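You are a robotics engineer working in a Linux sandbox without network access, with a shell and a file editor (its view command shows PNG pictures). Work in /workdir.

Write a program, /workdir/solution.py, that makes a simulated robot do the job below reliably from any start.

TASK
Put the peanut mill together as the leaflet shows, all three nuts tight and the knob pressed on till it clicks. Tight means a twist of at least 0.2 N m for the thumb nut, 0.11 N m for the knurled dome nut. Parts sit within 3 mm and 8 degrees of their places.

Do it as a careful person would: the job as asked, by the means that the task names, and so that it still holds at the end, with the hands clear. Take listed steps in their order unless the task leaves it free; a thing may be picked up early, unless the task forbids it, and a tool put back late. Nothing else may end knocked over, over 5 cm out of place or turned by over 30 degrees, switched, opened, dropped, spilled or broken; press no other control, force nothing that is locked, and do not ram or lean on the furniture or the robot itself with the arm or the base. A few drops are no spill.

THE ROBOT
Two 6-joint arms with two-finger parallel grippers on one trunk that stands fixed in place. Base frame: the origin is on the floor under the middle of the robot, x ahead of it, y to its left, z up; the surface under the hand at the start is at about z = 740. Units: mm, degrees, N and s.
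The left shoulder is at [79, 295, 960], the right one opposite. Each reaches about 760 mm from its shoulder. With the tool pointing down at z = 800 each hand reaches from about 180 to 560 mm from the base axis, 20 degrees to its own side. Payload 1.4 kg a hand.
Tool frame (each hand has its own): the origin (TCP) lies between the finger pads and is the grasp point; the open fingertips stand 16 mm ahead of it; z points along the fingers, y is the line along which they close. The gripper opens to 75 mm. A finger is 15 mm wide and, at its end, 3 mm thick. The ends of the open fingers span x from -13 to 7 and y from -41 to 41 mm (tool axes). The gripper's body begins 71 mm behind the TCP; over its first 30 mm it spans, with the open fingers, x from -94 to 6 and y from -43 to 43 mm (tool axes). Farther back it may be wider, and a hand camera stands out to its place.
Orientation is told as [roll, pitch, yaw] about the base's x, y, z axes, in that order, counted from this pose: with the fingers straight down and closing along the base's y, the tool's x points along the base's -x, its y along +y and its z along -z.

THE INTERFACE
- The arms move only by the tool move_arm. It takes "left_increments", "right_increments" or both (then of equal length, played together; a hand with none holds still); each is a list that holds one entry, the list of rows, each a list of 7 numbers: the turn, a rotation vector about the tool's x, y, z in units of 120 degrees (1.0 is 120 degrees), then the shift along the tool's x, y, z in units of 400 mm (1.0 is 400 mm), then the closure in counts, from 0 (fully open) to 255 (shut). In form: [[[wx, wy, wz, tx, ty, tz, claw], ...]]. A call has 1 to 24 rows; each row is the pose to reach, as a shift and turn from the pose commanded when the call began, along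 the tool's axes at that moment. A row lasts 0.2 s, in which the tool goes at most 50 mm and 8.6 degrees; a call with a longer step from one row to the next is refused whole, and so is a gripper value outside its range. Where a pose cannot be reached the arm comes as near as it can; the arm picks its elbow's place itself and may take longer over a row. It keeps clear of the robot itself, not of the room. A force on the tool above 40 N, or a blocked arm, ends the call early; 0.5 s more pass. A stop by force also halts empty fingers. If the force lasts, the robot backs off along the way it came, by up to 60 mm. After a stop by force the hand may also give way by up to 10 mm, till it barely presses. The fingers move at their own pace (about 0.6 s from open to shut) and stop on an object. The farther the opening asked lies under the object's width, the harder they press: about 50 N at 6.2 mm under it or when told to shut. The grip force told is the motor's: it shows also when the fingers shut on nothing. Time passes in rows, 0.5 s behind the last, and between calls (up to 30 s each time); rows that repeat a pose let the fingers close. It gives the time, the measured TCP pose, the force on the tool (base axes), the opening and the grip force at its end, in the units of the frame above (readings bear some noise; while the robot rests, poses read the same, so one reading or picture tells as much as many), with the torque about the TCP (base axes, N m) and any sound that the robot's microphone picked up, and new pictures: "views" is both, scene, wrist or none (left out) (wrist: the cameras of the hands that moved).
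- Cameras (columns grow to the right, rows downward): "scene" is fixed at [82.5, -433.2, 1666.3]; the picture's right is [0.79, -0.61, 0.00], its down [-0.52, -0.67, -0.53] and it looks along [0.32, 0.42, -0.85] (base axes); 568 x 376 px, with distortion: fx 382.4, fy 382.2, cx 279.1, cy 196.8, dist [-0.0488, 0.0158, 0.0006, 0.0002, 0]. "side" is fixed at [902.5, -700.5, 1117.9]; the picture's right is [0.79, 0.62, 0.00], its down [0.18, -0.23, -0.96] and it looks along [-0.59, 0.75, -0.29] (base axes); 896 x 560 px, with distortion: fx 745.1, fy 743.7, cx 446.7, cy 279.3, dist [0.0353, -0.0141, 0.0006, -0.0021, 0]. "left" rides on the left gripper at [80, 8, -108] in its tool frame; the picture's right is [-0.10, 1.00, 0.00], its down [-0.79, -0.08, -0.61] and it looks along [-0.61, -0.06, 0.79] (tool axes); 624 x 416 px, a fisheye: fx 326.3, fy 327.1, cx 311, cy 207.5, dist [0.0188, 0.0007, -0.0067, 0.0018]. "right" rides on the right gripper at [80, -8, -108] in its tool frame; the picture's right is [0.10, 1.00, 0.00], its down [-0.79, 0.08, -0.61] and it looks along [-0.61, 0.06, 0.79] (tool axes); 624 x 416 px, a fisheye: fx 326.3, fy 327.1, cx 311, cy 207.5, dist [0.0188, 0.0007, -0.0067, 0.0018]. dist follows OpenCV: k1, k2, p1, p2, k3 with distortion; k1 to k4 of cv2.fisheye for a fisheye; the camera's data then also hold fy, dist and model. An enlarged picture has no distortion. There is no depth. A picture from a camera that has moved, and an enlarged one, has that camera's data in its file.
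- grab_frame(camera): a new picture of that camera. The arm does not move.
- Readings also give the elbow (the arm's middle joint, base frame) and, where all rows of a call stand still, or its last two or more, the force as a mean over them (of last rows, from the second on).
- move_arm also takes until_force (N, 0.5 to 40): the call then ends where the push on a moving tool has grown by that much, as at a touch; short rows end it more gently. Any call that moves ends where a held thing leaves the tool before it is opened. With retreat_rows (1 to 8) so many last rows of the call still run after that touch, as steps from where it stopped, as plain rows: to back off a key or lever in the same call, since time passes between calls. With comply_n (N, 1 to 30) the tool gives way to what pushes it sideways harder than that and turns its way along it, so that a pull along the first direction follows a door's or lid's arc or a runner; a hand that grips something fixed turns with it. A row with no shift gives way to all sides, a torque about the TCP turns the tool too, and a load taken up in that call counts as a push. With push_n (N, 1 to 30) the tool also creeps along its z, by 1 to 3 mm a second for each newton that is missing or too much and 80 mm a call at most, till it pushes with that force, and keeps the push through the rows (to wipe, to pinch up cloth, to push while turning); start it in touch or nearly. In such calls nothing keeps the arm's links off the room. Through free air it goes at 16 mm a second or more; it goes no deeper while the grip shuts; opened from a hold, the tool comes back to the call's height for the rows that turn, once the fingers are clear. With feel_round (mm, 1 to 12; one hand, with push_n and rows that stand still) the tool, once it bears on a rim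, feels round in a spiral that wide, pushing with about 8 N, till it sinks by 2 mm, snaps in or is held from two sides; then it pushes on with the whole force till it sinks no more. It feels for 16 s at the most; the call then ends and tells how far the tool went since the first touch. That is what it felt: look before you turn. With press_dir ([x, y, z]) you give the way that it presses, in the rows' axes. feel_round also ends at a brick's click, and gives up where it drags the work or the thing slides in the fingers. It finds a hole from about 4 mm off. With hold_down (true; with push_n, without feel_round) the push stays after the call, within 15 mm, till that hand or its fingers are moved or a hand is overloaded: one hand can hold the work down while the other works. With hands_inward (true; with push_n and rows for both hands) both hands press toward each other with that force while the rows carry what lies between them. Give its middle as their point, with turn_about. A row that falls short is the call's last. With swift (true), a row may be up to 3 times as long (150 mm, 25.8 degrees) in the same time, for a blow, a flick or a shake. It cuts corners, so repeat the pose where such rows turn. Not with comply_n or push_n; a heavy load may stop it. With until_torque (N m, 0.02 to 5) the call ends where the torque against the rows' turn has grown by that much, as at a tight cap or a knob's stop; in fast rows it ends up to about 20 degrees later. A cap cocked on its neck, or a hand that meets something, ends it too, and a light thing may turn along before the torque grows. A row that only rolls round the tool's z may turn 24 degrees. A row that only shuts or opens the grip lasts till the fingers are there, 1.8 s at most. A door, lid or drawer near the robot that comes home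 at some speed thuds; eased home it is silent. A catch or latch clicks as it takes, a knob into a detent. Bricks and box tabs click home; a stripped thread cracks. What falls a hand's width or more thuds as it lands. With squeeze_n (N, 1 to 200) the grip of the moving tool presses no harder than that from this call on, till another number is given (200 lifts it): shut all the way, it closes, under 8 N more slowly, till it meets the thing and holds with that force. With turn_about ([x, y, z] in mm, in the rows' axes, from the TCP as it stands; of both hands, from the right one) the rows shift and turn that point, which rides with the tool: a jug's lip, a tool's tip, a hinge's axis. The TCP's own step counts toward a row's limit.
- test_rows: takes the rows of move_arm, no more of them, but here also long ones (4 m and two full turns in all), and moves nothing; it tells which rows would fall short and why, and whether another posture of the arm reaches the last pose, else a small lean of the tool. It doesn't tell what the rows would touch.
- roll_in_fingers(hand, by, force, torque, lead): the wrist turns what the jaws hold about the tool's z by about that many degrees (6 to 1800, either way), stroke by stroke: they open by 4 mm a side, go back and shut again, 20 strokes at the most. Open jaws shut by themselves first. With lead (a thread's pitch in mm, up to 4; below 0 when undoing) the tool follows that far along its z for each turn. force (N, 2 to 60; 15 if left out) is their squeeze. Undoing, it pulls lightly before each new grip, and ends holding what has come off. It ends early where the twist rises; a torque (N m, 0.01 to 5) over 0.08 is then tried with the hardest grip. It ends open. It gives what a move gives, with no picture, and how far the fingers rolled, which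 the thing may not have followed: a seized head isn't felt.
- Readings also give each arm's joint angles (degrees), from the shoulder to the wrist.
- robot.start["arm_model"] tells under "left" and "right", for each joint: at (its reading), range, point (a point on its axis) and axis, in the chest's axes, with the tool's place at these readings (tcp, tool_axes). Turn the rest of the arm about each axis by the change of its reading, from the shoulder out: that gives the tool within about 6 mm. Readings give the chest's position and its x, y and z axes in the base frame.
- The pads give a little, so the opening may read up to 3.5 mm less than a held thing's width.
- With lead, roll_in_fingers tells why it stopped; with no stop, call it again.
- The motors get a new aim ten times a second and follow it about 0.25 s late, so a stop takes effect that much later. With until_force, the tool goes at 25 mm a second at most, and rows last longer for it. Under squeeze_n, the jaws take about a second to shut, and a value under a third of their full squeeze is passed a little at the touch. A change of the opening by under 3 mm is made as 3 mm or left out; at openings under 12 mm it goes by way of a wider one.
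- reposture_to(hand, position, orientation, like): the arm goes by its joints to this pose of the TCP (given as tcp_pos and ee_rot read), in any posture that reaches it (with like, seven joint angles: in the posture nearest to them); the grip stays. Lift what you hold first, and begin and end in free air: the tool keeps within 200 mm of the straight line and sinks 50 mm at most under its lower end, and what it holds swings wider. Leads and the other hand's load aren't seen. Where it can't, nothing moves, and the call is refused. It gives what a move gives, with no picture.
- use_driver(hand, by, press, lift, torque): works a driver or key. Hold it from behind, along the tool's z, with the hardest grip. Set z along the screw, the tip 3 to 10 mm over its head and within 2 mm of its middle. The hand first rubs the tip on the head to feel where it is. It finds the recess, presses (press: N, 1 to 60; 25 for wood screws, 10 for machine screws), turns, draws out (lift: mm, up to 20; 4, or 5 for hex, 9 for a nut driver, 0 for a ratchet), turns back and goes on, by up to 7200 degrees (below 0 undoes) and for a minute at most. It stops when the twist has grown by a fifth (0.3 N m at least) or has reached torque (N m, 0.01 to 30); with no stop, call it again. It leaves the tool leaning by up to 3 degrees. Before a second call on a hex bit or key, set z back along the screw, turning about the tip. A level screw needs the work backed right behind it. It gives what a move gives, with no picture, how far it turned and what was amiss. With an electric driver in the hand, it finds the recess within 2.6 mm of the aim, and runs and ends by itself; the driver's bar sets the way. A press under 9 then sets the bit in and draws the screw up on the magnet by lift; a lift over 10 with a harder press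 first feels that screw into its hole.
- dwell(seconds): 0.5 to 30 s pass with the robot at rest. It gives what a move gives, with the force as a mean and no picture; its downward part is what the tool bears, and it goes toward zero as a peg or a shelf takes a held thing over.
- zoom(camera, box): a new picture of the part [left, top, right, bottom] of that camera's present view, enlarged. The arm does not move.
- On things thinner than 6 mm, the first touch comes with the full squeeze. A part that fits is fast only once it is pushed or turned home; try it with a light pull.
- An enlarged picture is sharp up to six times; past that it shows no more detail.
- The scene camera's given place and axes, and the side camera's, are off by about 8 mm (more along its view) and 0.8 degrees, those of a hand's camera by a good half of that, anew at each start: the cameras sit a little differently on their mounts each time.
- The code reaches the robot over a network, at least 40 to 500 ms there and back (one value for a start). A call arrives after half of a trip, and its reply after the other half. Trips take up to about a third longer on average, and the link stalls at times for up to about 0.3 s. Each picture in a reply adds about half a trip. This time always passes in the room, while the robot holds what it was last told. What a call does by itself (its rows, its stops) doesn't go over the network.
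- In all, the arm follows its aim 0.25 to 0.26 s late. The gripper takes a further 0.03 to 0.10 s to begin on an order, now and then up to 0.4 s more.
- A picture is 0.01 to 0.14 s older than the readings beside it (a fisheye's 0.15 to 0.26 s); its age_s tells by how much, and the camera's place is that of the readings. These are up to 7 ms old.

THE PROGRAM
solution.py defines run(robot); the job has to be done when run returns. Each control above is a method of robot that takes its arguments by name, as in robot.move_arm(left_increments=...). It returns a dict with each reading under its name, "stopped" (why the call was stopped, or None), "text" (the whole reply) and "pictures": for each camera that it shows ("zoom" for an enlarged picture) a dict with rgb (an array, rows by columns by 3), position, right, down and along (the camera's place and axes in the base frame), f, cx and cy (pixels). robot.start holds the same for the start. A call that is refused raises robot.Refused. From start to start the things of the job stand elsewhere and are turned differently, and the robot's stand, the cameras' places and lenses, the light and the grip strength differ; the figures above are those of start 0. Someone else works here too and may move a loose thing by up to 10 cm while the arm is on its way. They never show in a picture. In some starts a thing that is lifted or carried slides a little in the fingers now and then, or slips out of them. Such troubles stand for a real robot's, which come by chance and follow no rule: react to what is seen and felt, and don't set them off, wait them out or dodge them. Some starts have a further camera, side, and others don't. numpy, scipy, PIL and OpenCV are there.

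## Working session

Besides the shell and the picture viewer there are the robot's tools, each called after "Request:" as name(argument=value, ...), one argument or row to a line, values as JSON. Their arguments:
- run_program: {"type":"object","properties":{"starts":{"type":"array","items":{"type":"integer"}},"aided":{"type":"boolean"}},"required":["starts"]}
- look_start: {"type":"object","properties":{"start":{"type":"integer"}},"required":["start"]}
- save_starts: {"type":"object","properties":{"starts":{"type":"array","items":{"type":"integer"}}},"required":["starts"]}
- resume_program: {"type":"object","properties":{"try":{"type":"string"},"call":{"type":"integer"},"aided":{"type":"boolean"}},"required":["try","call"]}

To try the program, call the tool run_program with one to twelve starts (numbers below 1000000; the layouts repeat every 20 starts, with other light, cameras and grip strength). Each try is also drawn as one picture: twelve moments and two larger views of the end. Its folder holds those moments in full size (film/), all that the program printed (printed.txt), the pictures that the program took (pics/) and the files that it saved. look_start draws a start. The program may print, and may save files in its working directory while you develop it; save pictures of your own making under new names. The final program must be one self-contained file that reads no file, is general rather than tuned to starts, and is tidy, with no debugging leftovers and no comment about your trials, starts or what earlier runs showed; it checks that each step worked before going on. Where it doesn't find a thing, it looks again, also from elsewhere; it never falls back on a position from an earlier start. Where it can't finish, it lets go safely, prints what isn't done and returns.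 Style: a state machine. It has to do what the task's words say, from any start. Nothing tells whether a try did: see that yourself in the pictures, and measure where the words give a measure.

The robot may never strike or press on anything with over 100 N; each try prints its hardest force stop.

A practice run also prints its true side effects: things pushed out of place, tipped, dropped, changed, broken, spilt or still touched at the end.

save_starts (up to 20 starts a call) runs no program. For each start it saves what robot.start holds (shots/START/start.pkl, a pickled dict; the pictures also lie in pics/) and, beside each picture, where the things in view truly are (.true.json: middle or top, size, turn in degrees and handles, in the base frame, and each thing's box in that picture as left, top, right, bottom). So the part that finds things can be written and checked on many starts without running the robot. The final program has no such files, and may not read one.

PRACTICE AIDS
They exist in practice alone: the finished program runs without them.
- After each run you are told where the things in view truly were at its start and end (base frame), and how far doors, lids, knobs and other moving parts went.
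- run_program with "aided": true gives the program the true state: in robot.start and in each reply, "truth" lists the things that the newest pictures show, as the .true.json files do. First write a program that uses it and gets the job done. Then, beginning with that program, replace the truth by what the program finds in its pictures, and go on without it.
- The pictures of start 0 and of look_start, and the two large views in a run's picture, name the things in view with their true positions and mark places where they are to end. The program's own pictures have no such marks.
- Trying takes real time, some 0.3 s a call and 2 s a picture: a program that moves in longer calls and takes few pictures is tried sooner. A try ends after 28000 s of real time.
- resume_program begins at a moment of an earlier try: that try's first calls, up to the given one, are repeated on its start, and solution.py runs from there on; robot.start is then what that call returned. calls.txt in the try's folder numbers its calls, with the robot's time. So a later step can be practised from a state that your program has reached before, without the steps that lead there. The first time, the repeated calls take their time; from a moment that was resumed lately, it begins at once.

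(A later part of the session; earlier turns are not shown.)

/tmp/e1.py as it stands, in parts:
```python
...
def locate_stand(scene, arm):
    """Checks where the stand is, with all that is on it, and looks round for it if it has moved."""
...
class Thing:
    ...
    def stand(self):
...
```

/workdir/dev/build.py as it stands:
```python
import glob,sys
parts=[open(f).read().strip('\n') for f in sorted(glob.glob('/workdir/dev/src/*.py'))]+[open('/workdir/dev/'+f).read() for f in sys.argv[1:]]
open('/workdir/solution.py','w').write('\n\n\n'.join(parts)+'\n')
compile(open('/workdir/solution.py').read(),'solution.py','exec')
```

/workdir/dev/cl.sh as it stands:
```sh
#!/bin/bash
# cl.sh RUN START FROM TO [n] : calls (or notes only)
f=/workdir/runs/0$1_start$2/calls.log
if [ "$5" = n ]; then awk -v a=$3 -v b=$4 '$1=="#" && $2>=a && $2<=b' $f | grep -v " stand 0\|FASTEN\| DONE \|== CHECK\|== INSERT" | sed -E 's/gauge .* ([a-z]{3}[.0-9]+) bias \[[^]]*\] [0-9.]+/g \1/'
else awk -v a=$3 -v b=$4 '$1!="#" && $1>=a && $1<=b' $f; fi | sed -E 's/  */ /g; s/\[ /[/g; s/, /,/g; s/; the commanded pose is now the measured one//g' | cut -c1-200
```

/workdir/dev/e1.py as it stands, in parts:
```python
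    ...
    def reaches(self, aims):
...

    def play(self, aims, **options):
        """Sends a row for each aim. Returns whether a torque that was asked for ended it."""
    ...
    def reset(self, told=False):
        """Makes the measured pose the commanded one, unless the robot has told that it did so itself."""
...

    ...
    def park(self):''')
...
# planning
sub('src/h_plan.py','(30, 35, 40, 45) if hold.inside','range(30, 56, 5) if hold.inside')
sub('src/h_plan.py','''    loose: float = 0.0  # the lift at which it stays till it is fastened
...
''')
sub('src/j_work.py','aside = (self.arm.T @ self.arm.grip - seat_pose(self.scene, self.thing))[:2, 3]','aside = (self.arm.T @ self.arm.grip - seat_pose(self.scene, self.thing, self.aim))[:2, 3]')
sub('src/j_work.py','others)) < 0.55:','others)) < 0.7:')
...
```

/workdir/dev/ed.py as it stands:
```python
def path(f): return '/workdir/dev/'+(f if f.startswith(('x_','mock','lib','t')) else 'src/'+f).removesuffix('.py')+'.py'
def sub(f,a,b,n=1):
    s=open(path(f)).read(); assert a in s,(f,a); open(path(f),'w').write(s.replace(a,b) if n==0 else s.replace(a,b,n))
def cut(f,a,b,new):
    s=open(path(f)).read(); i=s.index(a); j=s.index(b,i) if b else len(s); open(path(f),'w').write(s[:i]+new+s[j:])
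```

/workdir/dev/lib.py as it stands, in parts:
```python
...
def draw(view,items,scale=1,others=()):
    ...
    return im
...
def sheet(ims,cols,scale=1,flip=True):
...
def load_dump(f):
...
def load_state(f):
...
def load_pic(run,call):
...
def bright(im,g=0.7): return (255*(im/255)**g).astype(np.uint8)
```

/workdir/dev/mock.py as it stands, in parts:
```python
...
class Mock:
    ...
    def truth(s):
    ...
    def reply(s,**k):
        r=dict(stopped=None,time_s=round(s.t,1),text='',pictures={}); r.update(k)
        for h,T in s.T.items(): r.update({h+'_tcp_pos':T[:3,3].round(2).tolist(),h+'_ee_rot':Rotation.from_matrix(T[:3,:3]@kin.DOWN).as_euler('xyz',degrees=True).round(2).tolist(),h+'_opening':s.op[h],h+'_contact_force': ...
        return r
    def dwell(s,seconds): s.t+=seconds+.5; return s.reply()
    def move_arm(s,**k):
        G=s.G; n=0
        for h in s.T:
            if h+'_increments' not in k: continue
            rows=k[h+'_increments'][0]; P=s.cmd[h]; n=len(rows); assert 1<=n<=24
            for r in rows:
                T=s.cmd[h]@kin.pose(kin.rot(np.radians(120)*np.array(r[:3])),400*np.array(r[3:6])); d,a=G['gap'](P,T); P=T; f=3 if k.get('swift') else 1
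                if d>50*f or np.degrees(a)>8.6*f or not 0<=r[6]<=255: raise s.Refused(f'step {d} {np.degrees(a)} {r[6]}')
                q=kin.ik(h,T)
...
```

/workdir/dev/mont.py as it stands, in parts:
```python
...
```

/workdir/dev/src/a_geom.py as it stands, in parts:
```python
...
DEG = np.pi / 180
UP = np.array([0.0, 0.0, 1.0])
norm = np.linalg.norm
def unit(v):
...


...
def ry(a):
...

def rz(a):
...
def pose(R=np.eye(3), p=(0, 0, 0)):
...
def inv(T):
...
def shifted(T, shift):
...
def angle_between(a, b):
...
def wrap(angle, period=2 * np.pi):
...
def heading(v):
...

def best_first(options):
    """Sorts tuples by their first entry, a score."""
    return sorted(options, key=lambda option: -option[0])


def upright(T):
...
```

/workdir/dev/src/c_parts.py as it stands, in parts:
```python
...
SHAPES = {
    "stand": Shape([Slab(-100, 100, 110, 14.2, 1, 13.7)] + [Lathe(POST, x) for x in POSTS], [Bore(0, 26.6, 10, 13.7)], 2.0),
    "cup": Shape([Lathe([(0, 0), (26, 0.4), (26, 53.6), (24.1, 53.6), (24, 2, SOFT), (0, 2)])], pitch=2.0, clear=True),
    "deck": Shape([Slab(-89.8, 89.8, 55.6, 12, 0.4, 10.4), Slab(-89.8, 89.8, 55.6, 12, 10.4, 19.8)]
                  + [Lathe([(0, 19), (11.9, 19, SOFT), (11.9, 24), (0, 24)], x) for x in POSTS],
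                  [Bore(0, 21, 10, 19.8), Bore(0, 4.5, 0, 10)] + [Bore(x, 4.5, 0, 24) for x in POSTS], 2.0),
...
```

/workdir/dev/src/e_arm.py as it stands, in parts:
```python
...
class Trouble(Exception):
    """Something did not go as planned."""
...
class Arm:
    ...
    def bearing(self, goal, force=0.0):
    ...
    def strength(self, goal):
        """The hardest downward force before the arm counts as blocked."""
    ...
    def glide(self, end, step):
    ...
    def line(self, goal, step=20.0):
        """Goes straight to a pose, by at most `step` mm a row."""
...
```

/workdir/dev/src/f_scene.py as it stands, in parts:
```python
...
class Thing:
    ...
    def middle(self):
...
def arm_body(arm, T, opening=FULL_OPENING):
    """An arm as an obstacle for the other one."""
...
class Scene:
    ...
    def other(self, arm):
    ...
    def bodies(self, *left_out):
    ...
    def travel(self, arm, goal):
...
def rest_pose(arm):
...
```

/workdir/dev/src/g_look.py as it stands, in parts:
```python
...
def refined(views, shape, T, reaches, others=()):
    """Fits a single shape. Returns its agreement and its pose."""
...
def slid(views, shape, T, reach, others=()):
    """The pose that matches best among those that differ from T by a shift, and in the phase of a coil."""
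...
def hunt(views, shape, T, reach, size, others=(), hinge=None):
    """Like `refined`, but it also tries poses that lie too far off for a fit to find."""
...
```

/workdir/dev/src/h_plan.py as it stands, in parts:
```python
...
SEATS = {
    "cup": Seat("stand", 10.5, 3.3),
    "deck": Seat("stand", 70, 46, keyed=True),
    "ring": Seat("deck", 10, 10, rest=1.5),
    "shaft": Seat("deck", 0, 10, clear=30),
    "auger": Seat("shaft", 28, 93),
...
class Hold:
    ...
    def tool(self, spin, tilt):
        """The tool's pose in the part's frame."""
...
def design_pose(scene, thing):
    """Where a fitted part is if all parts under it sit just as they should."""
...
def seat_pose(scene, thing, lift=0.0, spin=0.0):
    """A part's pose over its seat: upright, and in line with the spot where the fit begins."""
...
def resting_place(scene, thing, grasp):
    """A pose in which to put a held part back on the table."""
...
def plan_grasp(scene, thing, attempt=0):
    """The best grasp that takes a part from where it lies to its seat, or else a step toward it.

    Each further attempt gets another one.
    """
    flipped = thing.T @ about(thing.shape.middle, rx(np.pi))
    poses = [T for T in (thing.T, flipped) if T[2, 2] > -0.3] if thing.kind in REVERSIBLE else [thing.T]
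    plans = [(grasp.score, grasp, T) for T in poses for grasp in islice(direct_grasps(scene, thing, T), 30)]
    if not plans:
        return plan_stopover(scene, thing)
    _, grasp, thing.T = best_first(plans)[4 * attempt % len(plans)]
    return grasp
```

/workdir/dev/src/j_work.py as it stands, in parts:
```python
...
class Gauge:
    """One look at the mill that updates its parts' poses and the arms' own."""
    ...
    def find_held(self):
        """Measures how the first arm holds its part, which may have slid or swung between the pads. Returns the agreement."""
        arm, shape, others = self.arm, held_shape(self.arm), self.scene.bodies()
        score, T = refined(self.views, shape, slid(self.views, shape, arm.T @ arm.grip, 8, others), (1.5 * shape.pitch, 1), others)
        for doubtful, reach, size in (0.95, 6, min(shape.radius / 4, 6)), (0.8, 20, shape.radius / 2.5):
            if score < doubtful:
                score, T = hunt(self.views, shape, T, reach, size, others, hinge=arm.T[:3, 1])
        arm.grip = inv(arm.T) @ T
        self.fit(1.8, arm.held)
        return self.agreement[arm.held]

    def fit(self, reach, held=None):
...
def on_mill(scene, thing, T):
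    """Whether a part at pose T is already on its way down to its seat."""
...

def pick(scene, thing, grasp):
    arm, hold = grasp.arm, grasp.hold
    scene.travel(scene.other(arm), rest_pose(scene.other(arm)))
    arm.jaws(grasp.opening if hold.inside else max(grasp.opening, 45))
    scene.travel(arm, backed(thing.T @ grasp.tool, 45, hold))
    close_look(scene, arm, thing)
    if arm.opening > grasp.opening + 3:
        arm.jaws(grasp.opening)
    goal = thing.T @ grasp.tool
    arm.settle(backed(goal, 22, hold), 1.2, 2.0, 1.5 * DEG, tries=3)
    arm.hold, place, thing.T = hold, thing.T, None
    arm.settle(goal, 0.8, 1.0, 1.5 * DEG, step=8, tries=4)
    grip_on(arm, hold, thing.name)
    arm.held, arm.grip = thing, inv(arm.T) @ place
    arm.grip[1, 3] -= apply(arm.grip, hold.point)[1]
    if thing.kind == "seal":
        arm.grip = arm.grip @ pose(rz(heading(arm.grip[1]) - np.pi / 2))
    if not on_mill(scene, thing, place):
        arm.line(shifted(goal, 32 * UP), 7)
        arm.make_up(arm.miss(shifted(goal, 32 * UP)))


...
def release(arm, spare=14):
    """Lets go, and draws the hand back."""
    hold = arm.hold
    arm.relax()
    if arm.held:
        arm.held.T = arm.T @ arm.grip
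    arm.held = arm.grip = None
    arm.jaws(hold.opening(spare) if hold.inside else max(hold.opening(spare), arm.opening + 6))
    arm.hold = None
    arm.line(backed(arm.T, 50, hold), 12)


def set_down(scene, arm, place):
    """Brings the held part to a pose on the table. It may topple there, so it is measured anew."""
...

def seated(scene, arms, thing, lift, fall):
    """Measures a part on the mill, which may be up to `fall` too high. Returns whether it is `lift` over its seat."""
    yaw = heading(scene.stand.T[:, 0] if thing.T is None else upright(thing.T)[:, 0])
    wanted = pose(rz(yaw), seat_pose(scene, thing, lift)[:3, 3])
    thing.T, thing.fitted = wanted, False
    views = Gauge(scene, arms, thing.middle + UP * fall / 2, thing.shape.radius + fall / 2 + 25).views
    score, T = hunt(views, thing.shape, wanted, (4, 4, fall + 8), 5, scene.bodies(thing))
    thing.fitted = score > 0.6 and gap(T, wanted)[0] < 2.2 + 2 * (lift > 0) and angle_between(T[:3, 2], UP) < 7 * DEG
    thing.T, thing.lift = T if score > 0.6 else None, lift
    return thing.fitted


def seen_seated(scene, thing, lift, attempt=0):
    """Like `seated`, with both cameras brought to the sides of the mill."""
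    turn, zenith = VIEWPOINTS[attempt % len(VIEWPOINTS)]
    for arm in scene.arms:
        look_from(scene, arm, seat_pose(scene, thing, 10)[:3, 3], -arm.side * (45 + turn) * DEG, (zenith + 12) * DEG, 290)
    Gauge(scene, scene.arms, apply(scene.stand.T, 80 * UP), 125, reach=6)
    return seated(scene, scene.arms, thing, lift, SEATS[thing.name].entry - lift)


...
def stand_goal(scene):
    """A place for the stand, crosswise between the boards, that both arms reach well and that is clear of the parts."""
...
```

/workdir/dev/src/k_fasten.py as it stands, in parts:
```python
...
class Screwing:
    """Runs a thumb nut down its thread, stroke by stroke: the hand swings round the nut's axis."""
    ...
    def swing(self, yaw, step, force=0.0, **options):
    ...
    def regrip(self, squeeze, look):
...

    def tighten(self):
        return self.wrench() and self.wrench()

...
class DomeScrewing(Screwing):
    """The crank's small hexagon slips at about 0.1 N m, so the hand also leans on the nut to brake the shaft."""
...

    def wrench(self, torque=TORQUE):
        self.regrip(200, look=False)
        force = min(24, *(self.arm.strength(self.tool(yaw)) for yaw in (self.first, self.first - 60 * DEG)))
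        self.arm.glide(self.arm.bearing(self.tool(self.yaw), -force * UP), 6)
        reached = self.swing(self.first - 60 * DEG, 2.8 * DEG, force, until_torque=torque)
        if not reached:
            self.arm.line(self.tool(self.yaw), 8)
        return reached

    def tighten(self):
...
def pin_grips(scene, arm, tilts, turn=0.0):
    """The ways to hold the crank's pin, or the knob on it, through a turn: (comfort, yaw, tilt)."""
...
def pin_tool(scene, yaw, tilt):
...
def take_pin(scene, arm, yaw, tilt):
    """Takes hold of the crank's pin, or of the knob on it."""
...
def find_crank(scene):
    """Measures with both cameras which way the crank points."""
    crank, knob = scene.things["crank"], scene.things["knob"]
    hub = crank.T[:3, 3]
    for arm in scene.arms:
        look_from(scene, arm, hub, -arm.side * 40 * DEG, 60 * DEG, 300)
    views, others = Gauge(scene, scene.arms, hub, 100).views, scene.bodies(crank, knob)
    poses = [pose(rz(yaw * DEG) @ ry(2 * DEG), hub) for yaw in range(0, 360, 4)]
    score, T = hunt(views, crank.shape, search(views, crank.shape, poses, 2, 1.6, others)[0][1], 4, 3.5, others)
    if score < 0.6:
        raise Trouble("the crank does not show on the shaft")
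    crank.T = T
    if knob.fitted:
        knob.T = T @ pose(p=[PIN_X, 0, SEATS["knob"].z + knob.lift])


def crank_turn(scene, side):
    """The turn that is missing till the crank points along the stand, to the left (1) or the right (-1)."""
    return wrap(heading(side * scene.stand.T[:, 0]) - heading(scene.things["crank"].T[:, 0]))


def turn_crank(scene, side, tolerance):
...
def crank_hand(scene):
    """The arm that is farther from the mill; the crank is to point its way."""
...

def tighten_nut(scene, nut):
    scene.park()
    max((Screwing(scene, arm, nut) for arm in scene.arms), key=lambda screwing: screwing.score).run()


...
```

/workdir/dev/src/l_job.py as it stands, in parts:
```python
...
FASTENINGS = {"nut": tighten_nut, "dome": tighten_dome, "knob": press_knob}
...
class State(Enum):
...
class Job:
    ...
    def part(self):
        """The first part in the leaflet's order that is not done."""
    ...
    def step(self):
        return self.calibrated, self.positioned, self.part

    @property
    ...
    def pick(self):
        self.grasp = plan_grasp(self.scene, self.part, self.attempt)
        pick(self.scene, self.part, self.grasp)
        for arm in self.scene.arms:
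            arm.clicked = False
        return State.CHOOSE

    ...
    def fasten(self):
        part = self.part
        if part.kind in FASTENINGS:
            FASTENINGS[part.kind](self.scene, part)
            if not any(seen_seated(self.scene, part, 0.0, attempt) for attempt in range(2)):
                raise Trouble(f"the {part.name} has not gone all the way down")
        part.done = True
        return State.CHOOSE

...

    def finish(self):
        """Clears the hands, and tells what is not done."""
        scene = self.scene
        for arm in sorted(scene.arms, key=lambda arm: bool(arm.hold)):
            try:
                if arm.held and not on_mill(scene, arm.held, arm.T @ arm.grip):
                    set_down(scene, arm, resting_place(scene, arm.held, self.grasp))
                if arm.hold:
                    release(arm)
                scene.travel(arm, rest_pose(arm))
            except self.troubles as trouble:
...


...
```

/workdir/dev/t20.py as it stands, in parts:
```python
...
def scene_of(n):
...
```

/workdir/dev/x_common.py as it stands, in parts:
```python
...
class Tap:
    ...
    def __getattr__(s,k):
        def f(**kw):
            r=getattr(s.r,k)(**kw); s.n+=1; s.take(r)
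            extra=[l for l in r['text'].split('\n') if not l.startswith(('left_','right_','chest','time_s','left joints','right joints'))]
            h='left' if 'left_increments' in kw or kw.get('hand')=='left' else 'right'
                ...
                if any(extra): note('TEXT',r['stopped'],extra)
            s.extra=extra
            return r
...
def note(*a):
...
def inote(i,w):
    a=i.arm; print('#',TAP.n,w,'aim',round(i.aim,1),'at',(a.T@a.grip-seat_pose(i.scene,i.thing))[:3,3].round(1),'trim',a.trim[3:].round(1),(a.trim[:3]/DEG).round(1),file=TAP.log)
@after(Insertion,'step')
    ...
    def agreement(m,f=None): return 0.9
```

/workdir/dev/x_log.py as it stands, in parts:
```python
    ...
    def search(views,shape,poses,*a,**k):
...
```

```bash
cd /workdir/dev; sed -i "s#'src/#'#" e1.py; python3 e1.py; cat > e2.py <<'E'
from ed import *
cut('j_work.py','def seated(','def seen_seated','''def seated(scene, arms, thing, lift, fall):
    """Measures a part that should be `lift` over its seat, but may be higher by up to `fall`. Returns whether it is fitted."""
    seat, yaw = SEATS[thing.name], heading(scene.stand.T[:, 0] if thing.T is None else upright(thing.T)[:, 0])
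    thing.T, thing.fitted = pose(rz(yaw), seat_pose(scene, thing, lift)[:3, 3]), False
    views = Gauge(scene, arms, thing.middle + UP * fall / 2, thing.shape.radius + fall / 2 + 25).views
    base = scene.things[seat.base].T @ pose(p=[seat.x, 0, seat.z])
    wanted = base @ pose(rz(yaw - heading(base[:, 0])), lift * UP)
    score, T = hunt(views, thing.shape, wanted, (4, 4, fall + 8), 5, scene.bodies(thing))
    *aside, over = (inv(base) @ T)[:3, 3]
    straight = norm(aside) < (2.2 if thing.kind == "cup" else 4) and angle_between(T[:3, 2], base[:3, 2]) < 7 * DEG
    thing.fitted = score > 0.6 and straight and -3.5 < over < seat.loose + (4.2 if seat.loose else 2.2)
    thing.T, thing.lift = T if score > 0.6 else None, min(over + 0.5, seat.loose) if over > 2 else 0.0
    return thing.fitted


''')
cut('k_fasten.py','    def wrench(self, torque=TORQUE)','    def tighten(self):\n        if not','''    def pressure(self):
        """The hardest push whose aims, which lie far beyond the tool, the robot still takes."""
        poses = [self.tool(self.first - turn * DEG) for turn in range(0, 61, 10)]
        for force in np.arange(min(24, *map(self.arm.strength, poses)), 11.9, -2):
            if self.arm.reaches([self.arm.bearing(T, -(force + 0.5) * UP) for T in poses]):
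                return force
        raise Trouble("the hand has no room to lean on the dome")

    def wrench(self, torque=TORQUE):
        self.regrip(200, look=False)
        force = self.pressure()
        self.arm.glide(self.arm.bearing(self.tool(self.yaw), -force * UP), 6)
        reached = self.swing(self.first - 60 * DEG, 2.8 * DEG, force, until_torque=torque)
        if not reached:
            self.arm.line(self.tool(self.yaw), 8)
        return reached

''')
cut('k_fasten.py','    views, others = Gauge(scene, scene.arms, hub, 100)','def crank_turn','''    gauge = Gauge(scene, scene.arms, hub, 100)
    poses = [seat_pose(scene, crank, 0.4, yaw * DEG) @ pose(ry(DROOP)) for yaw in range(0, 360, 3)]
    crank.T = search(gauge.views, crank.shape, poses, 1.5, 1.6, scene.bodies(crank, knob))[0][1]
    if knob.fitted:
        knob.T = design_pose(scene, knob)
    gauge.fit(3)
    if gauge.agreement[crank] < 0.65:
        raise Trouble("the crank does not show on the shaft")


''')
cut('k_fasten.py','def tighten_nut',None,'''def tighten_nut(scene, nut, attempt):
    scene.park()
    options = [(screwing.score, screwing) for arm in scene.arms if (screwing := Screwing(scene, arm, nut)).score]
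    if not options:
        raise Trouble(f"there is no room to turn the {nut.name}")
    ranked(options, attempt // 2)[1].run()


def tighten_dome(scene, dome, attempt):
    """The shaft turns freely, so one hand holds the crank while the nearer one turns the nut."""
    helper = scene.other(crank_hand(scene)) if attempt % 4 == 3 else crank_hand(scene)
    turn_crank(scene, helper.side, 25 * DEG)
    scene.park()
    inward, options = heading(-scene.things["crank"].T[:, 0]), []
    for ease, yaw, tilt in pin_grips(scene, helper, (60, 70, 80)):
        if abs(wrap(yaw - inward)) < 42 * DEG:
            body = arm_body(helper, pin_tool(scene, yaw, tilt), 16)
            options.append((DomeScrewing(scene, scene.other(helper), dome, [body]).score + min(2 * ease, 1), yaw, tilt))
    if not options:
        raise Trouble("no hand can hold the crank")
    take_pin(scene, helper, *ranked(options, attempt)[1:])
    DomeScrewing(scene, scene.other(helper), dome).run()
    scene.travel(scene.other(helper), rest_pose(scene.other(helper)))
    release(helper, 18)


def bear_down(arm):
    """Presses ever harder on what the hand holds, till it clicks."""
    start = arm.T
    for force in (*range(6, 31, 3), 30):
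        here = shifted(start, UP * (arm.T - start)[2, 3])
        if force < arm.strength(here):
            arm.glide(arm.bearing(here, -force * UP), 4)
        else:
            way = (arm.bearing(here, -20 * UP) - arm.bearing(here, -12 * UP))[:3, 3]
            arm.play([arm.command] * 8, push_n=force, press_dir=unit(way @ arm.command[:3, :3]).tolist())
        if arm.clicked or (start - arm.T)[2, 3] > 34:
            break
    arm.reset()
    arm.line(shifted(start, -3 * UP), 6)


def press_knob(scene, knob, attempt):
    """The hand presses steeply, because its wrist gives least that way."""
    if not scene.clicked:
        scene.park()
        options = [(2 * ease - 5 * tilt - abs(wrap(yaw - heading(knob.middle - arm.shoulder))), arm, yaw, tilt)
                   for arm in scene.arms for ease, yaw, tilt in pin_grips(scene, arm, range(10, 41, 5))]
        if not options:
            raise Trouble("no hand can press the knob")
        _, arm, yaw, tilt = ranked(options, 2 * attempt)
        take_pin(scene, arm, yaw, tilt)
        bear_down(arm)
        release(arm, 18)
    find_crank(scene)
    if not scene.clicked:
        raise Trouble("the knob did not click")
''')
sub('h_plan.py','best_first(plans)[4 * attempt % len(plans)]','ranked(plans, 4 * attempt)')
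sub('l_job.py','''        for arm in self.scene.arms:
            arm.clicked = False
''','''        for arm in self.scene.arms:
            arm.clicked &= self.part.brought
''')
sub('l_job.py','''            FASTENINGS[part.kind](self.scene, part)
            if not any(seen_seated(self.scene, part, 0.0, attempt) for attempt in range(2)):''','''            FASTENINGS[part.kind](self.scene, part, self.attempt)
            if not any(seen_seated(self.scene, part, 0.0, look) and not part.lift for look in range(2)):''')
sub('l_job.py','''        return self.calibrated, self.positioned, self.part
''','''        return self.calibrated, self.positioned, self.part, self.part and self.part.fitted
''')
sub('l_job.py','''            if arm.held:
                if self.attempt % 3 == 0:
                    self.grasp.stopover = resting_place(scene, arm.held, self.grasp)
            elif arm.hold:
                release(arm)
        if self.calibrated and not any(arm.held for arm in scene.arms):
            scene.park()
            locate_stand(scene, scene.arms[self.attempt % 2])
''','''            if arm.hold and not arm.held:
                release(arm)
        if holder := next((arm for arm in scene.arms if arm.held), None):
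            return State.CHOOSE if self.attempt % 3 else self.start_over(holder)
        if self.calibrated:
            scene.park()
            locate_stand(scene, scene.arms[self.attempt % 2])
        if scene.things["crank"].fitted:
            find_crank(scene)
''')
sub('l_job.py','''    def finish(self):''','''    def start_over(self, arm):
        """Lets a part that is already threaded on slide down by itself, and puts any other back on the table."""
        if threaded_on(self.scene, arm):
            release(arm, 12)
            return State.CHECK
        self.grasp.stopover = resting_place(self.scene, arm.held, self.grasp)
        return State.SET_DOWN

    def finish(self):''')
sub('j_work.py','''def pick(scene, thing, grasp):''','''def threaded_on(scene, arm):
    """Whether the held part could not fall off the mill any more."""
    thing, T = arm.held, arm.T @ arm.grip
    lift = (T - seat_pose(scene, thing))[2, 3]
    return on_mill(scene, thing, T) and lift < (30 if thing.kind == "seal" else SEATS[thing.name].entry - 4)


def pick(scene, thing, grasp):''')
s=open('src/a_geom.py').read(); i=s.index('def best_first'); j=s.index('\n\n\n',i)
open('src/a_geom.py','w').write(s[:j]+'''


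def ranked(options, rank):
    return best_first(options)[rank % len(options)]'''+s[j:])
s=open('mock.py').read()
s=s.replace("    def move_arm(s,**k):","    def test_rows(s,**k): return s.reply(text='every row is in reach')\n    def reposture_to(s,hand,**k): s.cmd[hand]=s.T[hand]; return s.reply()\n    def move_arm(s,**k):").replace("h+'_opening':s.op[h]","h+'_joint angles':[0]*7,h+'_opening':s.op[h]")
open('mock.py','w').write(s)
s=open('x_common.py').read()
s=s.replace("'left joints','right joints'","'left joints','right joints','stops so far'").replace("(a.T@a.grip-seat_pose(i.scene,i.thing))[:3,3].round(1)","((a.T@a.grip-seat_pose(i.scene,i.thing,i.aim))[:3,3]+i.aim*UP).round(1)")
s=s.replace("            s.extra=extra","            if 'fall short' in r['text']: note('TEST',r['text'][:150])\n            s.extra=extra")
open('x_common.py','w').write(s)
E
python3 e2.py; grep -n "sweep(" src/*.py x_log.py x_common.py; grep -h "torque grew" ../runs/024_start83/notes.log | head -1 | cut -c1-300
cat > t31.py <<'E'
# replays find_crank on recorded pictures
from lib import *
import lib,re,glob
lib.look_from=lambda *a,**k:None
class Fake:
    def __init__(s,run,n): s.run=run; s.n=n
    def zoom(s,**k): s.n+=1; return dict(pictures=dict(zoom=load_pic(s.run,s.n)))
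for s in (80,82,83,85,87,93):
    run=f'024_start{s}'; L=open(f'/workdir/runs/{run}/notes.log').read().split('\n')
    for i,l in enumerate(L):
        if '== ALIGN' in l or '== FASTEN dome' in l:
            n=int(l.split()[1]); g=int(next(x for x in L[i:] if ' gauge ' in x).split()[1])
            sc=load_state(f'/workdir/runs/{run}/state_{n}.pkl'); sc.robot=Fake(run,g-2)
            for a in sc.arms: a.opening=75; a.bias=np.eye(4); a.swaying=False
            c=sc.things['crank']; t0=time.time()
            try: find_crank(sc)
            except Trouble as e: print(e)
            print(s,n,round(heading(c.T[:,0])/DEG,1),round(angle_between(c.T[:3,2],UP)/DEG,1),'true',sc.truth['crank']['yaw'],sc.truth['crank']['tilt'],round(time.time()-t0,1))
E
python3 t31.py
```

```text
src/e_arm.py:186:    def sweep(self, route):
src/f_scene.py:158:            other.sweep(aside)
src/f_scene.py:162:        arm.sweep(route)
# 811 TEXT stopped in row 7 (right hand): the torque grew by the amount asked; the commanded pose is now the measured one ['stopped in row 7 (right hand): the torque grew by the amount asked; the commanded pose is now the measured one']
80 1298 77.8 3.6 true 78.0 3 2.6
82 1589 -149.0 3.4 true -149.0 4 2.7
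83 1141 87.7 4.7 true 86.0 4 1.8
83 1374 88.0 3.3 true 86.0 5 2.6
85 1157 89.7 3.9 true 89.0 4 2.6
85 1429 86.8 3.0 true 87.0 4 2.7
85 1455 114.9 2.6 true 112.0 4 2.7
85 1486 108.9 3.2 true 109.0 4 2.8
85 1515 106.6 3.3 true 107.0 4 2.3
87 1070 -116.9 3.9 true -117.0 4 2.1
93 1057 98.1 4.1 true 98.0 4 2.7
93 1225 -83.4 4.8 true -83.0 4 2.5
```

```bash
cd /workdir/dev; ./cl.sh 24 93 455 461 | cut -c1-150; cat > e3.py <<'E'
from ed import *
sub('j_work.py','''        score, T = refined(self.views, shape, slid(self.views, shape, arm.T @ arm.grip, 8, others), (1.5 * shape.pitch, 1), others)
''','''        starts = arm.T @ arm.grip, slid(self.views, shape, arm.T @ arm.grip, 8, others)
        score, T = best_first(refined(self.views, shape, start, (1.5 * shape.pitch, 1), others) for start in starts)[0]
''')
E
python3 e3.py; ls /tmp/gt*.pkl | tr '\n' ' '; (python3 t20.py 20 22 23 25 27 28 > /tmp/a.txt & python3 t20.py 29 30 32 33 38 39 > /tmp/b.txt; wait); cat /tmp/a.txt /tmp/b.txt | cut -c1-330
```

```text
455 746.2 l pick>settle>line 2 [354.2,394.4,796.1] [4.9,-37.8,-4.5] F [-0.7,0.5,0.2] M [-0.03,-0.01,-0.01] 69.8 0.0 
456 748.0 l pick>settle>line 6 [367.1,394.8,777.4] [4.7,-37.8,-4.6] F [-1.4,0.2,0.7] M [0.0,0.02,-0.02] 69.8 0.1 
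457 749.6 l pick>grip_on>jaws 2 squeeze_n=200.0 [367.1,394.9,777.5] [4.7,-37.8,-4.6] F [-0.6,-0.1,-0.3] M [-0.02,-0.01,-0.04] 35.3 2.8 
458 751.9 l pick>pick>line 8 [366.2,394.3,806.6] [4.5,-37.4,-4.4] F [-0.3,0.6,0.4] M [0.02,0.01,-0.01] 35.2 2.2 stopped in row 7 (left hand): the held
459 752.9 l _w>recover>line 2 [366.2,394.4,806.7] [4.5,-37.4,-4.4] F [0.2,0.5,0.5] M [0.0,0.0,0.02] 35.2 2.1 
460 755.4 r look_from>travel>sweep 9 [293.7,-139.2,984.5] [-1.6,-36.3,50.4] F [1.2,-0.2,-0.7] M [-0.04,-0.03,-0.02] 74.7 0.1 
461 756.5 r hover>locate_stand>glance seconds=0.5 [293.8,-139.3,984.5] [-1.6,-36.3,50.4] F [0.3,0.4,0.9] M [0.01,0.0,-0.01] 74.7 0.1 
/tmp/gt20.pkl /tmp/gt22.pkl /tmp/gt23.pkl /tmp/gt25.pkl /tmp/gt27.pkl /tmp/gt28.pkl /tmp/gt29.pkl /tmp/gt30.pkl /tmp/gt32.pkl /tmp/gt33.pkl /tmp/gt38.pkl /tmp/gt39.pkl 20 [410. -15.] cup l11 t25|deck l10 t35|ring l10 t35|shaft l11 t35|auger l9 t30|seal l6 t45|hopper r11 t35|ft nut l10 t20|ht nut r3 t60 o10|lid r10 t35|spacer r7 t20|crank r5 t90 o10 STOP45|crank r8 t30|dome r8 t30|knob r10 t35
22 [489. -20.] cup l11 t30|deck l9 t45|ring l9 t30|shaft l11 t35|auger l3 t70 o6|seal l10 t45 6s|hopper r4 t50|ft nut l10 t35|ht nut r10 t20|lid r11 t35|spacer r11 t35|crank r9 t35 o10|dome r7 t30 o6|knob r11 t40
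23 [410. -81.] cup l11 t25|deck l10 t35|ring l11 t35|shaft l11 t35|auger l9 t70|seal l6 t45|hopper r11 t35|ft nut l9 t25 o10|ht nut r9 t15|lid r11 t30|spacer r8 t25|crank r8 t25|dome r8 t35 o10|knob r11 t35
25 [441. -20.] cup l11 t30|deck l11 t40|ring l10 t35|shaft l11 t35|auger l11 t35|seal l9 t45|hopper r10 t35|ft nut l10 t20|ht nut r8 t60|lid r11 t35|spacer r11 t30|crank r9 t35 o10|dome r9 t35|knob r11 t35
27 [410. -32.] cup l11 t25|deck l11 t35|ring l8 t35|shaft l11 t35|auger l3 t30|seal l4 t45|hopper r11 t35|ft nut l10 t20|ht nut r5 t30|lid r11 t35|spacer r8 t20|crank r10 t35|dome r3 t15|knob r11 t35
28 [414. -93.] cup l11 t35|deck l10 t35|ring l8 t35|shaft l11 t35|auger l10 t35|seal l8 t45|hopper r10 t35|ft nut l10 t20|ht nut r8 t15|lid r10 t35|spacer r11 t35|crank r9 t30|dome r9 t30|knob r11 t35
29 [448. -20.] cup l10 t30|deck l10 t35|ring l11 t35|shaft l11 t35|auger l10 t35|seal l8 t45 5s|hopper r9 t50|ft nut l9 t35|ht nut r8 t40 o10|lid r11 t35|spacer r11 t30|crank r8 t35|dome r9 t35|knob r11 t35
30 [445. -20.] cup l11 t30|deck l10 t35|ring l10 t45|shaft l11 t35|auger l5 t80 o10|seal l9 t45|hopper r10 t40|ft nut l9 t35 o10|ht nut r10 t20|lid r11 t35|spacer r10 t30|crank r8 t35 o6|dome r9 t35|knob r11 t35
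32 [430. -20.] cup l11 t30|deck l10 t45|ring l11 t35|shaft l11 t35|auger l11 t35|seal l8 t45 5s|hopper r10 t50|ft nut l10 t20|ht nut r8 t60|lid r11 t35|spacer r11 t30|!!crank|dome r8 t40|knob r11 t35
33 [410.   6.] cup l10 t25|deck l10 t35|ring l10 t20|shaft l11 t35|auger l5 t70 o10|seal l6 t45|hopper r11 t35|ft nut l4 t45|ht nut r6 t15|lid r11 t30|spacer r7 t20|crank r9 t35|dome r-1 t150 STOP97|dome r5 t80 o10|knob r10 t35
38 [451. -20.] cup l11 t30|deck l10 t35|ring l10 t35|shaft l11 t35|auger l5 t80 o10|seal l9 t45|hopper r10 t45|ft nut l10 t20|ht nut r10 t20|lid r11 t35|spacer r11 t30|crank r8 t30|dome r8 t30|knob r11 t35
39 [410. -20.] cup l11 t30|deck l11 t35|ring l11 t35|shaft l11 t35|auger l8 t60|seal l7 t45|hopper r10 t45|ft nut l10 t20|ht nut r8 t30|lid r10 t35|spacer r9 t20|crank r8 t30|dome r9 t35|knob r11 t35
```

```bash
cd /workdir/dev; grep "measure crank" ../runs/024_start92/notes.log | cut -c1-130; cat > t31.py <<'E'
from lib import *
from t20 import scene_of
for sc in (load_state('/workdir/runs/024_start92/state_268.pkl'),scene_of(32)):
    if sc.stand.T[0,3]>480: sc.stand.T=stand_goal(sc)
    for k in SEATS:
        t=sc.things[k]
        if k=='crank': break
        t.T=seat_pose(sc,t); t.fitted=True
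    print(t.T[:3].round(2).tolist(),t.middle.round(),[(k,sc.things[k].middle.round()) for k in('dome','knob','right board')])
    try: g=plan_grasp(sc,t); print(g.score,g.hold,g.stopover is None,angle_between(g.tool[:3,2],-UP)/DEG)
    except Trouble as e: print(e)
import glob
D=load_dump(glob.glob('/workdir/runs/024_start92/*measure_crank.pkl')[-1]); sc=load_state('/workdir/runs/024_start92/state_268.pkl'); b=sc.things['right board']
sheet([bright(draw(v,[(SHAPES['crank'],D['result'][1]),(b.shape,b.T)])) for v in D['views']],2)
E
python3 t31.py
```

```text
# 191 measure crank 0.91 [ 445. -422.  768.] lean 14 yaw 27 | [453, -417, 765] yaw 27 tilt 14 z [747, 784]
[[0.89, -0.47, -0.0, 415.79], [0.45, 0.86, -0.24, -434.35], [0.11, 0.21, 0.97, 750.5]] [ 445. -422.  765.] [('dome', array([ 640., -496.,  748.])), ('knob', array([ 481., -361.,  766.])), ('right board', array([ 528., -331.,  749.]))]
10.474058268487553 Hold(width=21.8, height=9, pad=(1.5, 11), x=0.0, squeeze=200.0, inside=False, shut=0.0, roll=0.0, spins=range(0, 360, 15)) True 35.00000000016364
[[0.88, -0.39, -0.26, 420.3], [0.47, 0.78, 0.42, -440.85], [0.04, -0.49, 0.87, 748.17]] [ 447. -421.  759.] [('dome', array([ 641., -497.,  748.])), ('knob', array([ 479., -362.,  767.])), ('right board', array([ 531., -328.,  749.]))]
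no hand can take the crank
```

View /workdir/m.png

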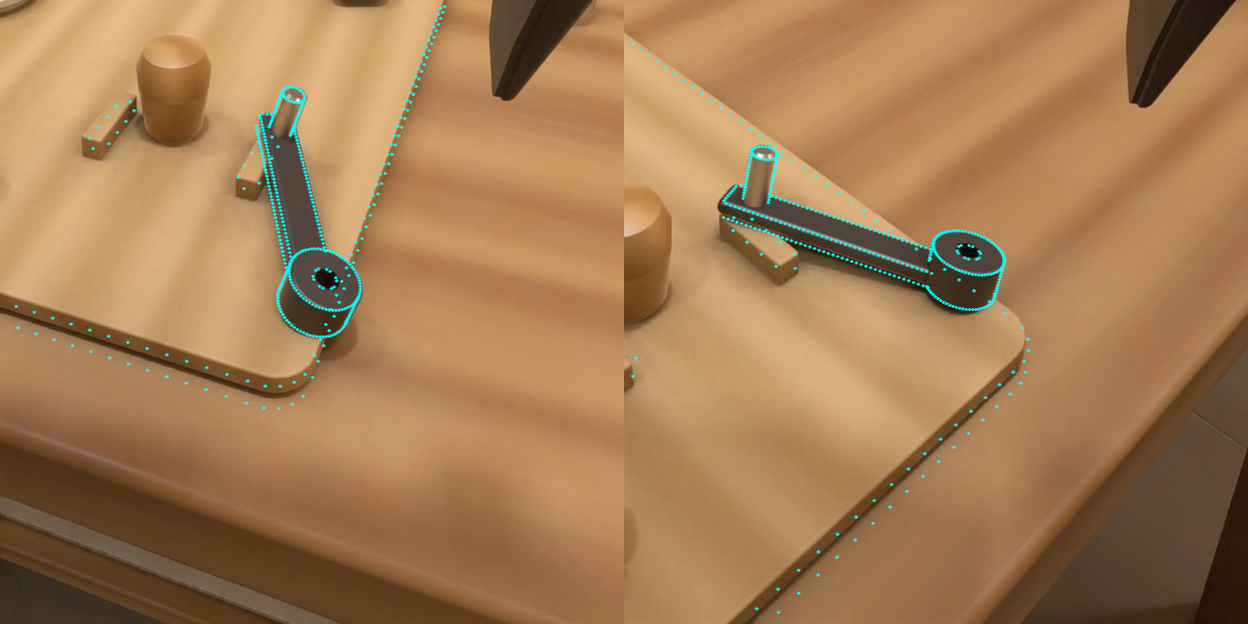

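```bash
cd /workdir/dev; wc -l src/*.py; cat x_stop.py; ls /workdir/runs | tail -20; df -h /workdir | tail -1
```

```text
   123 src/a_geom.py
   224 src/b_shapes.py
    46 src/c_hand.py
    33 src/c_parts.py
   235 src/d_vision.py
   213 src/e_arm.py
   176 src/f_scene.py
   158 src/g_look.py
   271 src/h_plan.py
   256 src/i_find.py
   350 src/j_work.py
   242 src/k_fasten.py
   195 src/l_job.py
  2522 total
STOP=lambda j,n: j.attempt>3
023_start66
023_start69
023_start73
023_start74
023_start75
023_start77
024_start80
024_start81
024_start82
024_start83
024_start84
024_start85
024_start87
024_start90
024_start92
024_start93
024_start95
024_start98
025_start1
026_start1
/dev/vda        252G  8.3G   73G  11% /
```

```bash
cd /workdir/dev; python3 build.py x_common.py x_stop.py x_log.py; (python3 mock.py 20 > /tmp/m20.txt 2>&1 &); python3 mock.py 33 > /tmp/m33.txt 2>&1; sleep 10; tail -n 15 /tmp/m20.txt /tmp/m33.txt | cut -c1-200
```

```text
==> /tmp/m20.txt <==
    return wrap(cls)
    return _process_class(cls, init, repr, eq, order, unsafe_hash,
                          frozen, match_args, kw_only, slots,
                          weakref_slot)
    and _is_type(type, cls, dataclasses, dataclasses.KW_ONLY,
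        ~~~~~~~~^^^^^^^^^^^^^^^^^^^^^^^^^^^^^^^^^^^^^^^^^^^^^
                 _is_kw_only))):
                 ^^^^^^^^^^^^
    ns = sys.modules.get(cls.__module__).__dict__
         ^^^^^^^^^^^^^^^^^^^^^^^^^^^^^^^^^^^^^^^^
AttributeError: 'NoneType' object has no attribute '__dict__'. Did you mean: '__dir__'?

==> /tmp/m33.txt <==
    return wrap(cls)
    return _process_class(cls, init, repr, eq, order, unsafe_hash,
                          frozen, match_args, kw_only, slots,
                          weakref_slot)
    and _is_type(type, cls, dataclasses, dataclasses.KW_ONLY,
        ~~~~~~~~^^^^^^^^^^^^^^^^^^^^^^^^^^^^^^^^^^^^^^^^^^^^^
                 _is_kw_only))):
                 ^^^^^^^^^^^^
    ns = sys.modules.get(cls.__module__).__dict__
         ^^^^^^^^^^^^^^^^^^^^^^^^^^^^^^^^^^^^^^^^
AttributeError: 'NoneType' object has no attribute '__dict__'. Did you mean: '__dir__'?
```

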